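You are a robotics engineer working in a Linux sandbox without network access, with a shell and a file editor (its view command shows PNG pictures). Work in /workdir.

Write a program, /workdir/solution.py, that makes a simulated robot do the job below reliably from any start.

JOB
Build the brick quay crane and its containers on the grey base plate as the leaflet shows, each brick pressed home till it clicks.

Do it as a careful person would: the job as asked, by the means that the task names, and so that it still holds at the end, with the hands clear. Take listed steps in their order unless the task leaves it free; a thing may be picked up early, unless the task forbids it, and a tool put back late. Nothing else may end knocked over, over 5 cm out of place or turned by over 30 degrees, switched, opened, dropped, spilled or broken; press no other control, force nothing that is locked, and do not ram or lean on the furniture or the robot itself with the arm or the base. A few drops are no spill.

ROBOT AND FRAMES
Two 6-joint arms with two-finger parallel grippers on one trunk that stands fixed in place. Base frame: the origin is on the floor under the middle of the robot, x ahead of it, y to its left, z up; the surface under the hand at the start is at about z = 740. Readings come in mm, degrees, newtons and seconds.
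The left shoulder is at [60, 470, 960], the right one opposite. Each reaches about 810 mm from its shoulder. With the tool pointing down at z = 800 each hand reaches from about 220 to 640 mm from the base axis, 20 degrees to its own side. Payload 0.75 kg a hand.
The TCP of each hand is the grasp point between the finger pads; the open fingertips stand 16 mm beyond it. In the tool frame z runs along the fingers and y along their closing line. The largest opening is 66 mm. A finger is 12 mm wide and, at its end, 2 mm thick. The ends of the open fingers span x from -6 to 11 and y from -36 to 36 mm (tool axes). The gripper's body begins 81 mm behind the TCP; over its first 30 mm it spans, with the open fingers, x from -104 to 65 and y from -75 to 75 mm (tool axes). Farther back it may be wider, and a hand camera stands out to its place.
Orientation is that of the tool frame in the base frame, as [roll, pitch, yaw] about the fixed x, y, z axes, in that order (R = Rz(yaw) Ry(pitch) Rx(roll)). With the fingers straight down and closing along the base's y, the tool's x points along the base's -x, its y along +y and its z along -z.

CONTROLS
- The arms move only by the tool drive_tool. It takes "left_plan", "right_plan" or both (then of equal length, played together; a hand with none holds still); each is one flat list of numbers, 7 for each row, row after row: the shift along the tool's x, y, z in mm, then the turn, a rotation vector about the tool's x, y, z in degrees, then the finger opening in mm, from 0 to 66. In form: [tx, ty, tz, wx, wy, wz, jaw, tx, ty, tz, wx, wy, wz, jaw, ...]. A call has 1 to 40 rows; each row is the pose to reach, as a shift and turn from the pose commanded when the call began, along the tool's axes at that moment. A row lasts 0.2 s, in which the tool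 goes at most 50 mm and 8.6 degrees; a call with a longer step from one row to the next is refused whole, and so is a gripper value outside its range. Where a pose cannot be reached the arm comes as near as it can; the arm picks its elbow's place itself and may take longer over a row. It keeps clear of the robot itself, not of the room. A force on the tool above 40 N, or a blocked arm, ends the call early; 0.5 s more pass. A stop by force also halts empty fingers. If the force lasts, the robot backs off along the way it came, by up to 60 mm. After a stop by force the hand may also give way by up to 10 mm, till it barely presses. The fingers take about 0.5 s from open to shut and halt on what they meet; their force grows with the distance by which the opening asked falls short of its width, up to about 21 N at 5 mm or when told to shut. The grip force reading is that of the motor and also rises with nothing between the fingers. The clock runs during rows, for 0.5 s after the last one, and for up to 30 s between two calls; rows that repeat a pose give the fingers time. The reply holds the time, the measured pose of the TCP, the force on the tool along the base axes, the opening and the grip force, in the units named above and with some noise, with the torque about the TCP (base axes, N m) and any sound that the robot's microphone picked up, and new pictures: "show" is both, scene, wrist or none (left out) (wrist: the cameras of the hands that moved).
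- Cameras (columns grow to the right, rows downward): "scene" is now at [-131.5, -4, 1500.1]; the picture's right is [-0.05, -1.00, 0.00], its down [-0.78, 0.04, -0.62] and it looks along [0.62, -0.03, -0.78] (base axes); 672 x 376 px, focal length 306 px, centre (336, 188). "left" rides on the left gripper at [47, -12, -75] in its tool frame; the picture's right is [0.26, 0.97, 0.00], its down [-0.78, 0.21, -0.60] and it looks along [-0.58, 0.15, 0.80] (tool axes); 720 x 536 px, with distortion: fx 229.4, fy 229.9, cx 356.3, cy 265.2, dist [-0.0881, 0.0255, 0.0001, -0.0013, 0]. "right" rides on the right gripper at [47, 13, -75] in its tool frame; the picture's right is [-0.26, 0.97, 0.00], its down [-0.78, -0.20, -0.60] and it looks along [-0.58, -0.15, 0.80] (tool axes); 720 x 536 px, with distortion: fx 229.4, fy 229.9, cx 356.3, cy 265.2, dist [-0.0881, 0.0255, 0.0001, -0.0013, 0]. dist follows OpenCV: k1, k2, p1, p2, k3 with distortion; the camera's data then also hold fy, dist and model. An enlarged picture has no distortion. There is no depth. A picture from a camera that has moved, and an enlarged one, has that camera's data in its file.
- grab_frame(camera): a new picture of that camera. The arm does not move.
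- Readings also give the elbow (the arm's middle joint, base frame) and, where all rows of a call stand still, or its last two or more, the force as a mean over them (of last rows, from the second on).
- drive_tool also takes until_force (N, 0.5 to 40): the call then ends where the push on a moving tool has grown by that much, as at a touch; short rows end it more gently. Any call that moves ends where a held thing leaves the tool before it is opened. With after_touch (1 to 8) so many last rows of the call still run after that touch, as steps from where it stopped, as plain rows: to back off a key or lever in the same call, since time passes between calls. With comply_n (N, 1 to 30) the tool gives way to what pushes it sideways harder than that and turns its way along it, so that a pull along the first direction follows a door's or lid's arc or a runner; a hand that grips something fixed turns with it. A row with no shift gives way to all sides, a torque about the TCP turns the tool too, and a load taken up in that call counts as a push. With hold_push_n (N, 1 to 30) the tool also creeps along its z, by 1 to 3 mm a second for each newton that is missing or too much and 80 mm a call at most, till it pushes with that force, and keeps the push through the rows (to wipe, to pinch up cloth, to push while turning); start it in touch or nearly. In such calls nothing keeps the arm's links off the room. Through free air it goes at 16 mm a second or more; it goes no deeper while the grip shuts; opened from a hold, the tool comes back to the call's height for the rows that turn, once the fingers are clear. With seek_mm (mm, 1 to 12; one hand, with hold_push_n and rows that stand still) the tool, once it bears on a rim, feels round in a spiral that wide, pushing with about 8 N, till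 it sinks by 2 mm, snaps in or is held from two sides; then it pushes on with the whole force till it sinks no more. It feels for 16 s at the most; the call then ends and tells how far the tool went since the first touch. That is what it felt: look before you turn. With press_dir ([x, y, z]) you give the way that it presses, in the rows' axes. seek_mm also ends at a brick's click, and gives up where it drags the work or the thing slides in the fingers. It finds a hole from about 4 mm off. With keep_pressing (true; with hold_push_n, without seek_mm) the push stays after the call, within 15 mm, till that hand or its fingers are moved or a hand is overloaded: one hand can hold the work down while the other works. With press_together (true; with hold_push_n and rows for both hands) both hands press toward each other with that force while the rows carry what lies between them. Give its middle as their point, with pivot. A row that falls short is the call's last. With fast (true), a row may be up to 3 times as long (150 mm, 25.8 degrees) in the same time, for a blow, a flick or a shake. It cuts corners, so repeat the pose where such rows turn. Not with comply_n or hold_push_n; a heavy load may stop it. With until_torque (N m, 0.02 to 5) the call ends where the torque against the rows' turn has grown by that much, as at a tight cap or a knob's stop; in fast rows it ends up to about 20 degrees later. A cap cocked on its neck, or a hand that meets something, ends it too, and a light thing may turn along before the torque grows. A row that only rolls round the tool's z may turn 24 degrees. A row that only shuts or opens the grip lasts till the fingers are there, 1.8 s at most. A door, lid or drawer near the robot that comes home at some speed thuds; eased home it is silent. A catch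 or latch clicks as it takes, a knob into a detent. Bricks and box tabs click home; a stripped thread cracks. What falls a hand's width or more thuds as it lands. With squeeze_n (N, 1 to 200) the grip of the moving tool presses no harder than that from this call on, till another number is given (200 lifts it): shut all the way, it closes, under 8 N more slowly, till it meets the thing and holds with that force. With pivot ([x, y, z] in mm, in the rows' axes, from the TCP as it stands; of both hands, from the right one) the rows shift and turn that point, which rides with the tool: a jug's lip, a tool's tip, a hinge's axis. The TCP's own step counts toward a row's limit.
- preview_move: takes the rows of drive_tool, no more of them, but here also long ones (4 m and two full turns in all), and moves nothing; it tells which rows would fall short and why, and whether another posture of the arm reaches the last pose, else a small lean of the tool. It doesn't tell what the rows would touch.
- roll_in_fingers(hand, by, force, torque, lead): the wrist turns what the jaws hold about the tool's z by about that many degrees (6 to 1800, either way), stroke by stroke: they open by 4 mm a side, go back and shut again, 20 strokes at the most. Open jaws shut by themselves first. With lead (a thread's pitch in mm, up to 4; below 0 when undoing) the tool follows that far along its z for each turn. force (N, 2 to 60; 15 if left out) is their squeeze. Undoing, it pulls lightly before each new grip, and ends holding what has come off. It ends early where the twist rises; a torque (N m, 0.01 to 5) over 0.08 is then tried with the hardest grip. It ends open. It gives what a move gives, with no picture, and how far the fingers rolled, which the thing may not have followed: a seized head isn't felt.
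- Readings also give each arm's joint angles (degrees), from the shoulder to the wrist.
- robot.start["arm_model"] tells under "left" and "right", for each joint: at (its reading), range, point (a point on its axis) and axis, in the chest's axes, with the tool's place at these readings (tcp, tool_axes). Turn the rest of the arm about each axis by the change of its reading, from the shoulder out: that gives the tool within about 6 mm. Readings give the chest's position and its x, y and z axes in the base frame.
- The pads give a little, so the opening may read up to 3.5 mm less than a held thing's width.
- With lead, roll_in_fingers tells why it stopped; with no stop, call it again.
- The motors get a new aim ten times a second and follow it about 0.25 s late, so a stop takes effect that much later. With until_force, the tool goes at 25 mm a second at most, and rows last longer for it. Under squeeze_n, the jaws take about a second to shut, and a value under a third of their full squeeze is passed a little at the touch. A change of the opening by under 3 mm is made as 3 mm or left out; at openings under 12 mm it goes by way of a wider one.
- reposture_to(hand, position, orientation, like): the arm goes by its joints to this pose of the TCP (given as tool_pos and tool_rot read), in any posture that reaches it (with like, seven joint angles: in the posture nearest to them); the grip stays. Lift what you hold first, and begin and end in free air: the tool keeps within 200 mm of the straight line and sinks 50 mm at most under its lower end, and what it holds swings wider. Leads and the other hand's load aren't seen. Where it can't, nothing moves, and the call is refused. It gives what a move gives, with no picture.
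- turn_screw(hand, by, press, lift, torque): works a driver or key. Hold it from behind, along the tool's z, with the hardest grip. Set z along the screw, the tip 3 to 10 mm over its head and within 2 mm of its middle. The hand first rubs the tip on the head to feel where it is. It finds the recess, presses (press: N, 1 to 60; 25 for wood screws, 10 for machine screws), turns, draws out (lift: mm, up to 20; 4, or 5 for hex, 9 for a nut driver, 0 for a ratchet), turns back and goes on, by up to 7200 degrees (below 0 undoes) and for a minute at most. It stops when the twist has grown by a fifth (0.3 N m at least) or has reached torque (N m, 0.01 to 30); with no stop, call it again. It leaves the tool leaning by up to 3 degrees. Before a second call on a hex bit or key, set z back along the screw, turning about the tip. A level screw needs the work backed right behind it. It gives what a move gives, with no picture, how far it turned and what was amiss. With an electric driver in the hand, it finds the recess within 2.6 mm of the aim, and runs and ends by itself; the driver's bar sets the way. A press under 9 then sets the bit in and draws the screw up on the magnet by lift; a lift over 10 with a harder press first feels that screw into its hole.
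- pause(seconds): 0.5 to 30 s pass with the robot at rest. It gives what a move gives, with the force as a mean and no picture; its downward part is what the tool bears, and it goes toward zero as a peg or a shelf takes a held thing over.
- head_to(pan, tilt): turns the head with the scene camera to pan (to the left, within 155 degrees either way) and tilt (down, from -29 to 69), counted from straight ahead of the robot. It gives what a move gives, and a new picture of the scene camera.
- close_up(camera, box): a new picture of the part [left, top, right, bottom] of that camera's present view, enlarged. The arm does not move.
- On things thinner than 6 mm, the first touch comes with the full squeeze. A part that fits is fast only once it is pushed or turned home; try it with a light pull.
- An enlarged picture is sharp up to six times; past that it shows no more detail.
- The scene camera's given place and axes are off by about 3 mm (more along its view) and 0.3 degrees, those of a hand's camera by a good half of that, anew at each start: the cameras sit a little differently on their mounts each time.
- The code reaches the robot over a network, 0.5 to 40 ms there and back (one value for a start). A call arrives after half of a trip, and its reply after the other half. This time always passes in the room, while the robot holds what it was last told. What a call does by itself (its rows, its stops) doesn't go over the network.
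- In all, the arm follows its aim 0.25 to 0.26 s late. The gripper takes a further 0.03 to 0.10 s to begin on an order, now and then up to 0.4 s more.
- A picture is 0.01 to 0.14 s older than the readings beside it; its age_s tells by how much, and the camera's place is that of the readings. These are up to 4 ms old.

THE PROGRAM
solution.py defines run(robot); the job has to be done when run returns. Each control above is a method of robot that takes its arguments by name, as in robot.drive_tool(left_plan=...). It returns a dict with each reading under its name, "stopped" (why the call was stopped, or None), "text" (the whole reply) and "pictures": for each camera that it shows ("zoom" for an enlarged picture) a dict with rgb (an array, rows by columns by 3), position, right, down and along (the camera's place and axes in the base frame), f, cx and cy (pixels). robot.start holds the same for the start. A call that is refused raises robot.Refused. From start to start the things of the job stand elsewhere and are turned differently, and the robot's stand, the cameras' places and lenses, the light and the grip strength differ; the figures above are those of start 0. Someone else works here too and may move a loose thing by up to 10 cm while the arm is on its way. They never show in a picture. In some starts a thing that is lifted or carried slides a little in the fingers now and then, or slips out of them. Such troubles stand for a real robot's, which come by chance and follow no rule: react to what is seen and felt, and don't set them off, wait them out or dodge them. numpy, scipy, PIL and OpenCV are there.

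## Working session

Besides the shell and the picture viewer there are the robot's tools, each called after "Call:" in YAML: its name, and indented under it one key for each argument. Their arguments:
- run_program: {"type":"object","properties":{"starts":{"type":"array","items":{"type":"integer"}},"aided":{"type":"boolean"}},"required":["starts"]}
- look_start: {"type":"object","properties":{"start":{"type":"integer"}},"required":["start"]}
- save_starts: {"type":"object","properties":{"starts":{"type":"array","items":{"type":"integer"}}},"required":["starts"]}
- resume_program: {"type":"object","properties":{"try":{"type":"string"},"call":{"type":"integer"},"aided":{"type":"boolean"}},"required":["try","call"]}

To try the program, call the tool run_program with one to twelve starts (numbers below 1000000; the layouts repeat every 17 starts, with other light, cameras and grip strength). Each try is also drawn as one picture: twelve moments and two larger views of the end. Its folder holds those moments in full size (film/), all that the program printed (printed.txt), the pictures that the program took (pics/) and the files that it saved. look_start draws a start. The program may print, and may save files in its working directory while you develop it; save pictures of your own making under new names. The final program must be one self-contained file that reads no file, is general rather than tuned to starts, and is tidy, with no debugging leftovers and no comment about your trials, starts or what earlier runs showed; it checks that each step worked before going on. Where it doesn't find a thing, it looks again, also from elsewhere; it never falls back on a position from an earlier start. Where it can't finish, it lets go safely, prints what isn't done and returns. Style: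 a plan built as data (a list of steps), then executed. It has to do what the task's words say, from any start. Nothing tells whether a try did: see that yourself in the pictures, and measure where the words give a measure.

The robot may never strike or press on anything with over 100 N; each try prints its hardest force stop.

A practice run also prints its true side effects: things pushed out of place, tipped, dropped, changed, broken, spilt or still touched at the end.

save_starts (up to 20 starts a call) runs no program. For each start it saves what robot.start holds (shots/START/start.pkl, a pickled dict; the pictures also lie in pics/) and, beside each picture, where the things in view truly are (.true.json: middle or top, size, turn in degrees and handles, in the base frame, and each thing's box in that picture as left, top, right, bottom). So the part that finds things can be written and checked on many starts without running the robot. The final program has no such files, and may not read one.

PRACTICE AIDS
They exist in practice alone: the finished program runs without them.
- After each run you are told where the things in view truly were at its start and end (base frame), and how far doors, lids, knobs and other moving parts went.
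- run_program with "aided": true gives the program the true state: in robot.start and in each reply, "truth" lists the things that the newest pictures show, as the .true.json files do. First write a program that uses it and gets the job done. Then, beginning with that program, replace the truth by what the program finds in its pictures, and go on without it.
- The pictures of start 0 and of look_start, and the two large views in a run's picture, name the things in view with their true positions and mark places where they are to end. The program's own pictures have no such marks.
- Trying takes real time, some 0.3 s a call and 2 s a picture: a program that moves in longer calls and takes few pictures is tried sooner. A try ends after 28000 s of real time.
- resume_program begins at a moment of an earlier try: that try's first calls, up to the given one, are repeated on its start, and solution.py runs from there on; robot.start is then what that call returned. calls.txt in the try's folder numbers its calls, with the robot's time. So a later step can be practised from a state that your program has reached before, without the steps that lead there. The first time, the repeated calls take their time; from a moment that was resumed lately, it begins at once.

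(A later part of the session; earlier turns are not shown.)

View /tmp/a.png

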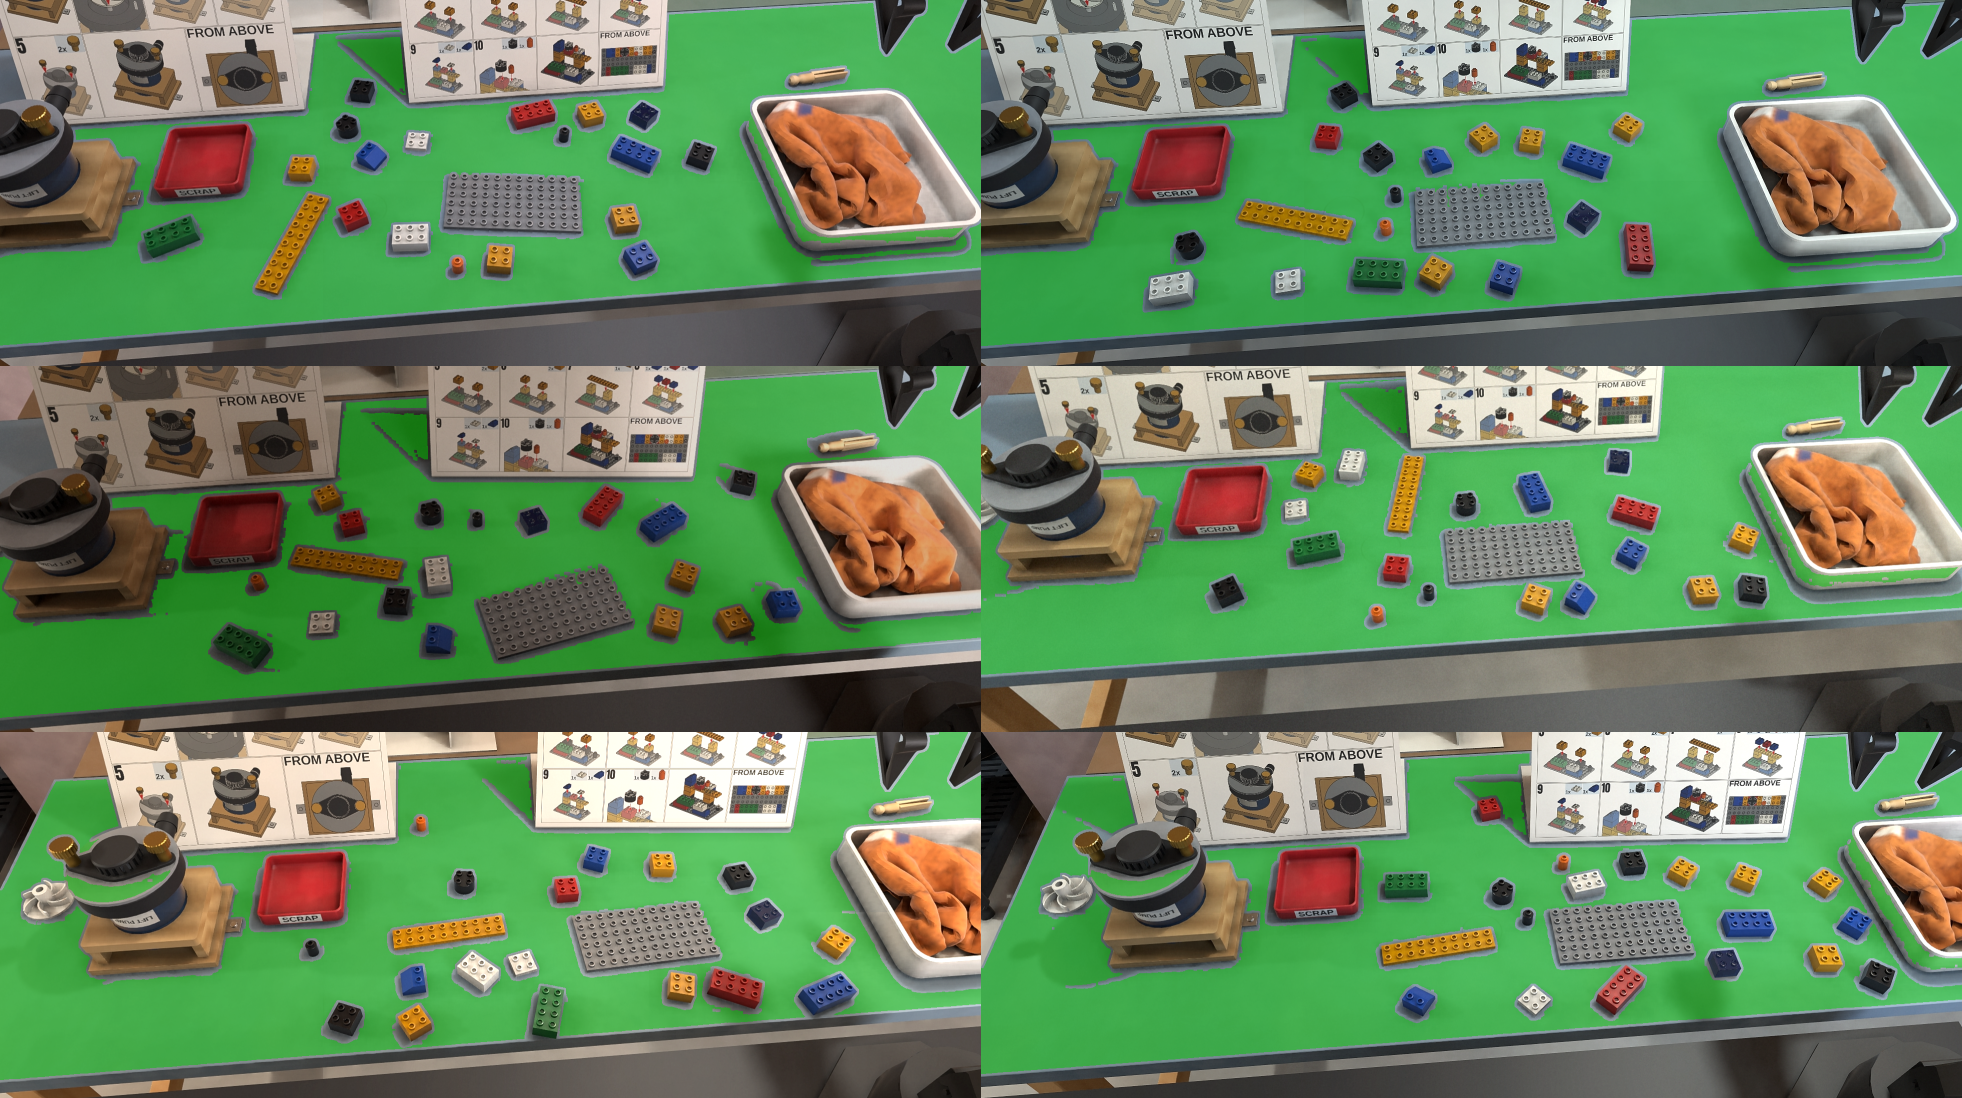

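```bash
cd /workdir && ls -la . src dev && cat src/00_head.py src/10_geometry.py
```

```text
.:
total 68
drwxr-xr-x  9 agent agent  4096 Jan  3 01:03 .
drwxr-xr-x 22 root  root   4096 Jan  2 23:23 ..
drwxr-xr-x  2 agent agent  4096 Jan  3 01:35 __pycache__
drwxr-xr-x  2 agent agent  4096 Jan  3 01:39 dev
drwxr-xr-x  2 agent agent  4096 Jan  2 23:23 pics
drwxr-xr-x 26 agent agent  4096 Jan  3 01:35 runs
drwxr-xr-x 24 agent agent  4096 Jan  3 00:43 shots
-rw-r--r--  1 agent agent 26074 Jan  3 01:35 solution.py
drwxr-xr-x  2 agent agent  4096 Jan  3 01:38 src
drwxr-xr-x  3 agent agent  4096 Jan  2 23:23 start0

dev:
total 116
drwxr-xr-x 2 agent agent 4096 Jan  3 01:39 .
drwxr-xr-x 9 agent agent 4096 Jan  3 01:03 ..
-rw-r--r-- 1 agent agent 1046 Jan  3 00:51 a3.py
-rw-r--r-- 1 agent agent 1683 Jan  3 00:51 a3b.py
-rw-r--r-- 1 agent agent  859 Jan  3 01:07 dlog.py
-rw-r--r-- 1 agent agent 1538 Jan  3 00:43 e1.py
-rw-r--r-- 1 agent agent 1288 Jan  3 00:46 e2.py
-rw-r--r-- 1 agent agent 1424 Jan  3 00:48 e3.py
-rw-r--r-- 1 agent agent 1076 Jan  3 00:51 e4.py
-rw-r--r-- 1 agent agent 1706 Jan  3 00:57 e5.py
-rw-r--r-- 1 agent agent 3131 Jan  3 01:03 e6.py
-rw-r--r-- 1 agent agent  990 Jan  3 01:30 e7.py
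-rw-r--r-- 1 agent agent 1900 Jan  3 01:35 e8.py
-rw-r--r-- 1 agent agent 1913 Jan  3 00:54 fing.py
-rw-r--r-- 1 agent agent 1093 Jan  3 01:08 jl.py
-rw-r--r-- 1 agent agent  964 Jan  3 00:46 kin0.py
-rw-r--r-- 1 agent agent 2544 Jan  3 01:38 load.py
-rwxr-xr-x 1 agent agent  145 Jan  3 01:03 mk.sh
-rw-r--r-- 1 agent agent  663 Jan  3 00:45 mont.py
-rw-r--r-- 1 agent agent 1218 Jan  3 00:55 t1.py
-rw-r--r-- 1 agent agent 1794 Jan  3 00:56 t2.py
-rw-r--r-- 1 agent agent  996 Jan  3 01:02 t3.py
-rw-r--r-- 1 agent agent 1406 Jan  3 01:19 t4.py
-rw-r--r-- 1 agent agent  720 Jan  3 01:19 t5.py
-rw-r--r-- 1 agent agent  898 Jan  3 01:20 t6.py
-rw-r--r-- 1 agent agent 1274 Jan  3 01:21 t7.py
-rw-r--r-- 1 agent agent 1648 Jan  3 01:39 t8.py
-rw-r--r-- 1 agent agent 1729 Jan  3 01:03 xcommon.py
-rw-r--r-- 1 agent agent 2158 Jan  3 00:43 xlib.py

src:
total 40
drwxr-xr-x 2 agent agent 4096 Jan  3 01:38 .
drwxr-xr-x 9 agent agent 4096 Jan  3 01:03 ..
-rw-r--r-- 1 agent agent 3013 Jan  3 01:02 00_head.py
-rw-r--r-- 1 agent agent 6884 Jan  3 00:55 10_geometry.py
-rw-r--r-- 1 agent agent 7747 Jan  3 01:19 20_fit.py
-rw-r--r-- 1 agent agent 1108 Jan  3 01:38 30_survey.py
-rw-r--r-- 1 agent agent 5671 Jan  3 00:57 40_arm.py
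"""Builds the brick quay crane of the leaflet on the grey base plate.

The head camera finds the loose parts.  The left hand passes what the right one cannot reach; the right hand
builds.  Its camera measures the held brick against the studs below it, by fitting edge models to enlarged
pictures, so the arm's own errors drop out.  Units are mm and degrees; a pose is a 4 x 4 matrix.
"""
from collections import namedtuple
from functools import cached_property, lru_cache
from itertools import combinations, product

import cv2
import numpy as np
from scipy.optimize import linear_sum_assignment
from scipy.spatial import ConvexHull
from scipy.spatial.transform import Rotation

# ---------------------------------------------------------------------------------------------- the plan

PITCH, BRICK, PLATE = 16.0, 19.2, 6.4
PLAY = 0.25                                     # a body is this much smaller than its cells, on each side
STUD_HEIGHT, STUD_RADIUS, BORE_RADIUS = 4.0, 4.62, 2.85
SLOPE_LIP = 3.4

Kind = namedtuple("Kind", "colour form length width height")
KINDS = {
    "base plate": Kind("grey", "box", 12, 6, PLATE),
    "red 2x4": Kind("red", "box", 4, 2, BRICK),
    "blue 2x4": Kind("blue", "box", 4, 2, BRICK),
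    "green 2x4": Kind("green", "box", 4, 2, BRICK),
    "white 2x3": Kind("white", "box", 3, 2, BRICK),
    "black 2x2": Kind("black", "box", 2, 2, BRICK),
    "yellow 2x2": Kind("yellow", "box", 2, 2, BRICK),
    "blue 2x2": Kind("blue", "box", 2, 2, BRICK),
    "red 2x2": Kind("red", "box", 2, 2, BRICK),
    "clear 2x2": Kind("clear", "box", 2, 2, BRICK),
    "yellow beam": Kind("yellow", "box", 10, 2, PLATE),
    "white roof": Kind("white", "box", 2, 2, PLATE),
    "blue slope": Kind("blue", "slope", 2, 2, BRICK),
    "black drum": Kind("black", "round", 2, 2, BRICK),
    "black bollard": Kind("black", "round", 1, 1, BRICK),
    "orange lamp": Kind("orange", "round", 1, 1, BRICK),
}

# Columns count from the left and rows from the front of the leaflet's view from above; both name a part's
# first stud.  The level is the height of its foot over the base plate's face.
Step = namedtuple("Step", "panel kind column row level")
BEAM_TOP = 3 * BRICK + PLATE
PLAN = [
    Step(2, "red 2x4", 1, 0, 0),
    Step(2, "blue 2x4", 7, 0, 0),
    Step(2, "black bollard", 11, 4, 0),
    Step(3, "black 2x2", 1, 4, 0),
    Step(3, "black 2x2", 7, 4, 0),
    Step(4, "green 2x4", 2, 0, BRICK),
    Step(4, "white 2x3", 7, 0, BRICK),
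    Step(5, "yellow 2x2", 1, 4, BRICK),
    Step(5, "yellow 2x2", 7, 4, BRICK),
    Step(6, "yellow 2x2", 1, 4, 2 * BRICK),
    Step(6, "yellow 2x2", 7, 4, 2 * BRICK),
    Step(7, "yellow beam", 1, 4, 3 * BRICK),
    Step(8, "blue 2x2", 1, 4, BEAM_TOP),
    Step(8, "red 2x2", 4, 4, BEAM_TOP),
    Step(8, "clear 2x2", 7, 4, BEAM_TOP),
    Step(9, "white roof", 7, 4, BEAM_TOP + BRICK),
    Step(9, "blue slope", 1, 4, BEAM_TOP + BRICK),
    Step(10, "black drum", 4, 4, BEAM_TOP + BRICK),
    Step(10, "orange lamp", 7, 4, BEAM_TOP + BRICK + PLATE),
]


# ---------------------------------------------------------------------------------------------- poses

def pose(position=(0, 0, 0), rotation=np.eye(3)):
    matrix = np.eye(4)
    matrix[:3, :3], matrix[:3, 3] = rotation, position
    return matrix


def turn(x=0.0, y=0.0, z=0.0):
    """The rotation matrix of a rotation vector."""
    return Rotation.from_rotvec([x, y, z], degrees=True).as_matrix()


def rotvec(matrix):
    return Rotation.from_matrix(matrix[:3, :3]).as_rotvec(degrees=True)


def inverse(matrix):
    rotation = matrix[:3, :3].T
    return pose(-rotation @ matrix[:3, 3], rotation)


def apply(matrix, points):
    return np.asarray(points, float) @ matrix[:3, :3].T + matrix[:3, 3]


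def yaw_of(matrix):
    return np.degrees(np.arctan2(matrix[1, 0], matrix[0, 0]))


def tilt_of(matrix):
    return np.degrees(np.arccos(np.clip(matrix[2, 2], -1, 1)))


def norm(vectors):
    return np.linalg.norm(vectors, axis=-1)


def ring(count):
    """Level unit vectors, evenly round."""
    angles = np.arange(count) * 2 * np.pi / count
    return np.c_[np.cos(angles), np.sin(angles), np.zeros(count)]


# ---------------------------------------------------------------------------------------------- shapes

UP = np.array([0.0, 0.0, 1.0])


class Shape:
    """A rigid body made of convex blocks and upright cylinders, with points along its edges.

    A row of `edges` holds a point, the edge's direction there and, on a stud's rim, the normal of the wall.
    """

    def __init__(self):
        self.blocks, self.cylinders, self.barrels, self.hulls = [], [], [], []
        self.edges = np.zeros((0, 9))

    def add_edge(self, points, directions, walls=(0, 0, 0)):
        columns = np.broadcast_arrays(points, directions, walls)
        self.edges = np.vstack([self.edges, np.hstack(columns)])

    def add_block(self, corners):
        corners = np.array(corners, float)
        faces = np.unique(ConvexHull(corners).equations.round(6), axis=0)
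        self.blocks.append(faces)
        self.hulls.append(corners)
        on_face = np.abs(corners @ faces[:, :3].T + faces[:, 3]) < 1e-3
        for i, j in combinations(range(len(corners)), 2):
            if (on_face[i] & on_face[j]).sum() == 2:
                span = corners[j] - corners[i]
                shares = np.linspace(0, 1, int(norm(span) / 1.6) + 2)[1:-1, None]
                self.add_edge(corners[i] + shares * span, span / norm(span))

    def add_barrel(self, foot, radius, height):
        self.cylinders.append([*foot, radius, height])
        self.barrels.append((foot, radius, height))
        out = ring(int(radius * 5))
        self.hulls.append(np.vstack([foot + radius * out, foot + radius * out + height * UP]))
        for level in (0, height):
            self.add_edge(foot + radius * out + level * UP, np.cross(UP, out))

    def add_stud(self, foot):
        self.cylinders.append([*foot, STUD_RADIUS, STUD_HEIGHT])
        for radius, count, side in ((STUD_RADIUS, 16, 1), (BORE_RADIUS, 12, -1)):
            out = ring(count)
            self.add_edge(foot + radius * out + STUD_HEIGHT * UP, np.cross(UP, out), side * out)

    def add_part(self, name, foot):
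        kind = KINDS[name]
        x, y = half_size(name) - PLAY
        if kind.form == "round":
            self.add_barrel(foot, x, kind.height)
        else:
            section = [(-x, 0), (x, 0), (x, kind.height)]
            section += [(0, kind.height), (-x, SLOPE_LIP)] if kind.form == "slope" else [(-x, kind.height)]
            self.add_block([foot + (along, across, up) for along, up in section for across in (-y, y)])
        for column, row in product(range(kind.form == "slope", kind.length), range(kind.width)):
            self.add_stud(foot + np.r_[(np.array([column, row]) + 0.5) * PITCH - half_size(name), kind.height])

    def edges_from(self, eye):
        """The edges, together with the outlines that round bodies show to this eye."""
        rows = [self.edges]
        for foot, radius, height in self.barrels:
            towards = (eye - foot) * (1, 1, 0)
            angle = np.degrees(np.arccos(min(1.0, radius / norm(towards))))
            for side, level in product((-1, 1), np.arange(1, height - 0.5, 1.2)):
                point = foot + turn(z=side * angle) @ towards * radius / norm(towards) + level * UP
                rows.append([np.r_[point, UP, 0, 0, 0]])
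        return np.vstack(rows)

    def hides(self, eye, points, margin=-0.02):
        """Which of the points the body, grown by the margin, hides from the eye."""
        rays = points - eye
        hidden = np.zeros(len(points), bool)
        for faces in self.blocks:
            rate = rays @ faces[:, :3].T + 1e-12
            crossing = (margin - faces[:, :3] @ eye - faces[:, 3]) / rate
            enters, leaves = np.where(rate < 0, crossing, 0).max(1), np.where(rate > 0, crossing, 1).min(1)
            hidden |= enters < leaves
        if self.cylinders:
            x, y, z, radius, height = np.array(self.cylinders, np.float32).T
            offset, flat = np.array([x - eye[0], y - eye[1]], np.float32), rays[:, :2].astype(np.float32)
            square = (flat ** 2).sum(1, keepdims=True) + 1e-6
            nearest = flat @ offset / square
            spread = nearest ** 2 - ((offset ** 2).sum(0) - (radius + margin) ** 2) / square
            ray, hit = np.nonzero(spread > 0)
            nearest, spread = nearest[ray, hit], np.sqrt(spread[ray, hit])
            levels = (np.array([z[hit] - margin, z[hit] + height[hit] + margin]) - eye[2]) / (rays[ray, 2] + 1e-9)
            enters, leaves = np.maximum(nearest - spread, levels.min(0)), np.minimum(nearest + spread, levels.max(0))
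            hidden[ray[enters < np.minimum(leaves, 1)]] = True
        return hidden


def half_size(name):
    return np.array([KINDS[name].length, KINDS[name].width]) * PITCH / 2


def seat_of(step):
    """Where the middle of a step's foot belongs, in the frame of the base plate's foot."""
    corner = np.array([step.column, step.row]) * PITCH - half_size("base plate")
    return np.r_[corner + half_size(step.kind), PLATE + step.level]


@lru_cache(maxsize=None)
def shape_of(name, built=()):
    """A part with its foot at the origin; the base plate comes with the steps that are built on it."""
    shape = Shape()
    shape.add_part(name, np.zeros(3))
    for step in built:
        shape.add_part(step.kind, seat_of(step))
    return shape


FINGER_SECTIONS = [(16, -3, 8.5, 2), (-31, -7, 16, 29), (-52, -10, 30, 27), (-70, -5, 25, 25)]     # z, x from, to, thick


@lru_cache(maxsize=None)
def finger_shape(gap):
    """The two fingers in the tool frame."""
    shape = Shape()
    for side, pair in product((-1, 1), zip(FINGER_SECTIONS, FINGER_SECTIONS[1:])):
        shape.add_block([(x, side * (gap / 2 + y), z) for z, *xs, thick in pair for x in xs for y in (0, thick)])
    return shape
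```

```bash
cd /workdir && cat src/20_fit.py src/30_survey.py src/40_arm.py
```

```text
# ---------------------------------------------------------------------------------------------- edge fitting

TONES = np.array([[0.3, 0.59, 0.11], [0.4, -0.335, -0.065], [-0.135, -0.265, 0.4]])     # brightness and two tints


class Picture:
    """An undistorted picture and the pose that its camera was read at."""

    def __init__(self, data):
        self.f, self.centre = data["f"], np.array([data["cx"], data["cy"]])
        self.pose = pose(data["position"], np.array([data["right"], data["down"], data["along"]]).T)
        self.rgb = np.ascontiguousarray(data["rgb"], np.uint8)
        if data.get("dist") is not None:
            lens = np.array([[self.f, 0, data["cx"]], [0, data["fy"], data["cy"]], [0, 0, 1]])
            plain = np.array([[self.f, 0, data["cx"]], [0, self.f, data["cy"]], [0, 0, 1]])
            self.rgb = cv2.undistort(self.rgb, lens, np.array(data["dist"], float), None, plain)
        self.size = np.array(self.rgb.shape[1::-1])
        self.tone = cv2.transform(cv2.GaussianBlur(self.rgb.astype(np.float32), (0, 0), 0.7), TONES)
        self.level = cv2.GaussianBlur(self.tone[..., 0], (0, 0), 4) + 25

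    def project(self, points):
        """Pixels of points that are given in the camera's frame."""
        return points[..., :2] / np.maximum(points[..., 2:], 1.0) * self.f + self.centre

    def shows(self, pixels, border=3):
        return ((pixels >= border) & (pixels <= self.size - 1 - border)).all(-1)

    @cached_property
    def edge_maps(self):
        """For eight directions, at half size: how surely an edge runs across that direction near each pixel."""
        across, down = (cv2.Sobel(self.tone, -1, *order) / (8 * self.level[..., None]) for order in ((1, 0), (0, 1)))
        xx, xy, yy = (across ** 2).sum(2), (across * down).sum(2), (down ** 2).sum(2)
        maps = []
        for x, y, _ in ring(16)[:8]:
            power = np.maximum((x * x - y * y) * (xx - yy) + 4 * x * y * xy, 0)
            sure = cv2.dilate((power / (xx + yy + 0.025 ** 2)).astype(np.float32) ** 2, np.ones((3, 3)))
            maps.append(cv2.GaussianBlur(sure, (0, 0), 1.0)[::2, ::2])
        return np.array(maps)


def sample(image, pixels):
    """The image's values at a two-dimensional array of pixels."""
    return cv2.remap(image, pixels.astype(np.float32), None, cv2.INTER_LINEAR, borderMode=cv2.BORDER_REPLICATE)


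def visible_edges(picture, shape, seen_at, screens=()):
    """The edge points that the picture shows.  All poses, those of the (shape, pose) screens too, are the camera's."""
    eye = inverse(seen_at)[:3, 3]
    edges = shape.edges_from(eye)
    points = apply(seen_at, edges[:, :3])
    keep = picture.shows(picture.project(points), 5) & (points[:, 2] > 10)
    for screen, at in screens:
        keep[keep] = ~screen.hides(inverse(at)[:3, 3], apply(inverse(at), points[keep]), margin=1.0)
    edges = edges[keep]
    return edges[~shape.hides(eye, edges[:, :3])]


def edge_profiles(picture, edges, seen_at, reach):
    """Each edge point's pixel and normal, and the picture's contrast along that normal, in half pixels."""
    points = apply(seen_at, edges[:, :3])
    pixels = picture.project(points)
    along = picture.project(points + 0.1 * edges[:, 3:6] @ seen_at[:3, :3].T) - pixels
    along /= norm(along)[:, None] + 1e-9
    normals = along[:, ::-1] * (-1, 1)
    offsets = np.arange(-reach - 1, reach + 1.25, 0.5)
    line = pixels[:, None] + offsets[:, None] * normals[:, None]
    tones = sum(sample(picture.tone, line + aside * along[:, None]) for aside in (-1.2, 0, 1.2)) / 3
    change = (tones[:, 2:] - tones[:, :-2]) / sample(picture.level, pixels[:, None])[..., None]
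    contrast = norm(change)
    # A stud's wall is darker than its top, so there the contrast has a sign.
    walls = edges[:, 6:] @ seen_at[:3, :3].T
    faces_us = (walls * points).sum(1) < 0
    sign = np.sign(((picture.project(points + 0.1 * walls) - pixels) * normals).sum(1))
    contrast[faces_us] = np.maximum(-sign[:, None] * change[..., 0], 0)[faces_us]
    return pixels, normals, offsets[1:-1], contrast


def edge_peaks(offsets, contrast):
    """Where each profile has its peaks, and how much each counts (0 where there is none)."""
    before, here, after = contrast[:, :-2], contrast[:, 1:-1], contrast[:, 2:]
    places = offsets[1:-1] + 0.25 * np.clip((after - before) / np.maximum(2 * here - before - after, 1e-6), -1, 1)
    return places, np.where((here >= before) & (here > after), here ** 2 / (here ** 2 + 0.025 ** 2), 0)


Fit = namedtuple("Fit", "pose score count")


def fit_shape(picture, shape, guess, screens=(), widths=(4, 2.5, 1.5, 1), slack=(20, 20, 20, 10, 10, 10)):
    """Moves the shape, from a guess in the camera's frame, until its edges lie on those of the picture.

    The widths are those of the search, in pixels, round by round.  The slack tells how far the guess may be off,
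    along and about the shape's own axes.  The score is the share of the visible edge that was found.
    """
    seen_at, moved, score, edges = guess, np.zeros(6), 0.0, ()
    stiffness = 1 / np.square(slack)
    for width in widths:
        edges = visible_edges(picture, shape, seen_at, screens)
        if len(edges) < 20:
            return Fit(seen_at, 0.0, len(edges))
        pixels, normals, offsets, contrast = edge_profiles(picture, edges, seen_at, np.ceil(2.2 * width))
        places, worth = edge_peaks(offsets, contrast)
        rows = np.arange(len(edges))
        for spread in width * np.array([1, 1, 0.85, 0.7, 0.6]):
            points = apply(seen_at, edges[:, :3])
            misses = places - ((picture.project(points) - pixels) * normals).sum(1)[:, None]
            weights = worth * np.exp(-0.5 * (misses / spread) ** 2)
            best = weights.argmax(1)
            miss, weight = misses[rows, best], weights[rows, best]
            pull = np.c_[normals, -(normals * points[:, :2]).sum(1) / points[:, 2]] * picture.f / points[:, 2:]
            pull = pull @ seen_at[:3, :3]
            slopes = np.c_[pull, np.radians(np.cross(edges[:, :3], pull))]
            weighted = slopes.T * weight / (2 * spread) ** 2
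            step = np.linalg.solve(weighted @ slopes + np.diag(stiffness), weighted @ miss - stiffness * moved)
            seen_at, moved, score = seen_at @ pose(step[:3], turn(*step[3:])), moved + step, weight.mean()
    return Fit(seen_at, score, len(edges))


def search_shape(picture, shape, guesses, reach, screens=(), keep=3):
    """Slides each guess over the picture by up to `reach` pixels; gives the best places as fits, best first."""
    half = int(reach / 2) + 1
    maps = np.pad(picture.edge_maps, ((0, 0), (half, half + 1), (half, half + 1)))
    windows = np.lib.stride_tricks.sliding_window_view(maps, (2 * half + 1,) * 2, axis=(1, 2))
    found = []
    for guess in guesses:
        edges = visible_edges(picture, shape, guess, screens)
        if len(edges) < 20:
            continue
        edges = edges[::len(edges) // 400 * 2 + 1]
        points = apply(guess, edges[:, :3])
        pixels = picture.project(points)
        along = picture.project(points + 0.1 * edges[:, 3:6] @ guess[:3, :3].T) - pixels
        directions = np.round(np.arctan2(along[:, 0], -along[:, 1]) * 8 / np.pi).astype(int) % 8
        columns, rows = np.round(pixels / 2).astype(int).T
        scores = windows[directions, rows, columns].mean(0)
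        peaks = np.argwhere(scores == cv2.dilate(scores, np.ones((7, 7))))
        for peak in peaks[np.argsort(-scores[tuple(peaks.T)])[:keep]]:
            shift = (peak[::-1] - half) * 2 * np.median(points[:, 2]) / picture.f
            found.append(Fit(pose([*shift, 0]) @ guess, scores[tuple(peak)], len(edges)))
    return sorted(found, key=lambda fit: -fit.score)[:keep]


# ---------------------------------------------------------------------------------------------- finding the parts

SURVEY_FOCUS = 1300.0


def stitch(wide, tiles):
    """One large picture from close-ups of a wide one, each brought to the wide one's exposure."""
    size = (wide.size * (2.92, 1.95)).astype(int)
    rgb = np.zeros((size[1], size[0], 3), np.uint8)

    def laid_out(picture, image):
        scale = SURVEY_FOCUS / picture.f
        return cv2.warpAffine(image, np.c_[np.eye(2) * scale, size / 2 - scale * picture.centre], tuple(size))

    reference = laid_out(wide, wide.rgb)
    for tile in tiles:
        inside = laid_out(tile, np.full(tile.rgb.shape[:2], 255, np.uint8)) == 255
        values = laid_out(tile, tile.rgb)[inside]
        gain = np.median((reference[inside][::20] + 1.0) / (values[::20] + 1.0), axis=0)
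        rgb[inside] = np.clip(values * gain, 0, 255)
    right, down, along, position = wide.pose[:3].T
    return Picture(dict(rgb=rgb, f=SURVEY_FOCUS, cx=size[0] / 2, cy=size[1] / 2,
                        right=right, down=down, along=along, position=position))


# ---------------------------------------------------------------------------------------------- the arms

class Trouble(Exception):
    """A step went otherwise than planned."""


class Rig:
    """The robot and its newest readings."""

    def __init__(self, robot):
        self.robot, self.readings = robot, robot.start

    def call(self, control, **arguments):
        try:
            reply = getattr(self.robot, control)(**arguments)
        except self.robot.Refused as refusal:
            raise Trouble(f"{control} was refused: {refusal}") from refusal
        if "right_tool_pos" in reply:
            self.readings = reply
        return reply

    def close_up(self, camera, box):
        return Picture(self.call("close_up", camera=camera, box=[int(round(v)) for v in box])["pictures"]["zoom"])


DOWN = np.diag([-1.0, 1.0, -1.0])               # the tool's axes with the fingers down
TRAVEL_HEIGHT = 935.0
UPPER_ARM_OFFSET = 11.2                         # the upper arm leans this much more than its joint reads
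ROW_TURN = 7.5


class Arm:
    """One arm.  Its `aim` is the commanded pose, its `pose` the one that the motors read."""

    def __init__(self, rig, side):
        self.rig, self.side = rig, side
        start = rig.robot.start
        model = start["arm_model"][side]
        points = np.array(list(model["point"]) + [model["tcp"]]) + start["chest position"]
        self.shoulder = points[1]
        self.lengths = norm(np.diff(points[1::2], axis=0))
        self.ranges = np.delete(np.array(model["range"], float), 2, axis=0)
        self.ranges[1:3] += [[UPPER_ARM_OFFSET], [-UPPER_ARM_OFFSET]]
        self.aim, self.jaw = self.pose, self.gap

    def read(self, name):
        return np.array(self.rig.readings[f"{self.side}_{name}"], float)

    @property
    def pose(self):
        return pose(self.read("tool_pos"), Rotation.from_euler("xyz", self.read("tool_rot"), degrees=True).as_matrix())

    @property
    def gap(self):
        return float(np.clip(self.read("finger_gap"), 0, 66))

    def wrist(self, tool):
        return tool[:3, 3] - self.lengths[2] * tool[:3, 2] - self.shoulder

    def joints(self, tool):
        upper, fore, _ = self.lengths
        wrist = self.wrist(tool)
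        elbow = np.arccos(np.clip((wrist @ wrist - upper ** 2 - fore ** 2) / (2 * upper * fore), -1, 1))
        lean = np.arctan2(norm(wrist[:2]), wrist[2]) - np.arctan2(fore * np.sin(elbow), upper + fore * np.cos(elbow))
        swing = np.arctan2(wrist[1], wrist[0])
        hand = Rotation.from_euler("ZY", [swing, lean + elbow]).as_matrix().T @ tool[:3, :3]
        bends = np.arctan2(hand[1, 2], hand[0, 2]), np.arccos(np.clip(hand[2, 2], -1, 1)), np.arctan2(hand[2, 1], -hand[2, 0])
        return np.degrees([swing, lean, elbow, *bends])

    def tool(self, joints):
        upper = Rotation.from_euler("ZY", joints[:2], degrees=True).as_matrix()
        fore = upper @ turn(y=joints[2])
        hand = fore @ Rotation.from_euler("ZYZ", joints[3:], degrees=True).as_matrix()
        return pose(self.shoulder + self.lengths @ [upper[:, 2], fore[:, 2], hand[:, 2]], hand)

    def reaches(self, tool, spare=3.0):
        joints = self.joints(tool)
        return joints[2] > 14 + spare and (np.abs(joints - self.ranges.mean(1)) < np.ptp(self.ranges, axis=1) / 2 - spare).all()

    def drawn_in(self, tool, reach=590.0):
        """The pose, shifted level toward the shoulder as far as it takes to be within easy reach."""
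        wrist = self.wrist(tool)
        excess = max(0.0, norm(wrist[:2]) - np.sqrt(reach ** 2 - wrist[2] ** 2))
        return pose(-excess * wrist * (1, 1, 0) / norm(wrist[:2])) @ tool

    def play(self, poses, **options):
        """Plays the poses as the rows of one call."""
        rows = [np.r_[shift[:3, 3], rotvec(shift), self.jaw] for shift in inverse(self.aim) @ np.array(poses)]
        reply = self.rig.call("drive_tool", **{f"{self.side}_plan": np.ravel(rows).tolist()}, **options)
        self.aim = poses[-1]
        if reply["stopped"]:
            self.aim = self.pose
            raise Trouble(f"the {self.side} arm {reply['stopped']}")
        return reply

    def move(self, *waypoints, pace=40.0, rest=0):
        """Takes the aim through the waypoints, at most `pace` mm a row, and stays for `rest` rows."""
        poses, last = [], self.aim
        for waypoint in waypoints:
            shift, spin = waypoint[:3, 3] - last[:3, 3], rotvec(waypoint @ inverse(last))
            count = int(max(norm(shift) / pace, norm(spin) / ROW_TURN)) + 1
            poses += [pose(last[:3, 3] + share * shift, turn(*share * spin) @ last[:3, :3])
                      for share in np.arange(1, count + 1) / count]
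            last = waypoint
        poses += [last] * rest
        for first in range(0, len(poses), 20):
            reply = self.play(poses[first:first + 20])
        return reply

    def travel(self, goal):
        """Rises, swings across at a height that clears the work, and comes down to the goal."""
        ends = [self.drawn_in(pose([0, 0, max(0.0, TRAVEL_HEIGHT - tool[2, 3])]) @ tool) for tool in (self.aim, goal)]
        first, last = map(self.joints, ends)
        count = int(np.abs((last - first) / [3.5, 4, 5, 5, 5, 5]).max()) + 1
        across = []
        for share in np.arange(1, count) / count:
            tool = self.tool(first + share * (last - first))
            tool[2, 3] = ends[0][2, 3] + share * (ends[1][2, 3] - ends[0][2, 3])
            across.append(self.drawn_in(tool))
        self.move(ends[0], *across, ends[1], goal, rest=1)

    def set_jaw(self, opening):
        self.jaw = float(opening)
        return self.move(self.aim, rest=1)
```

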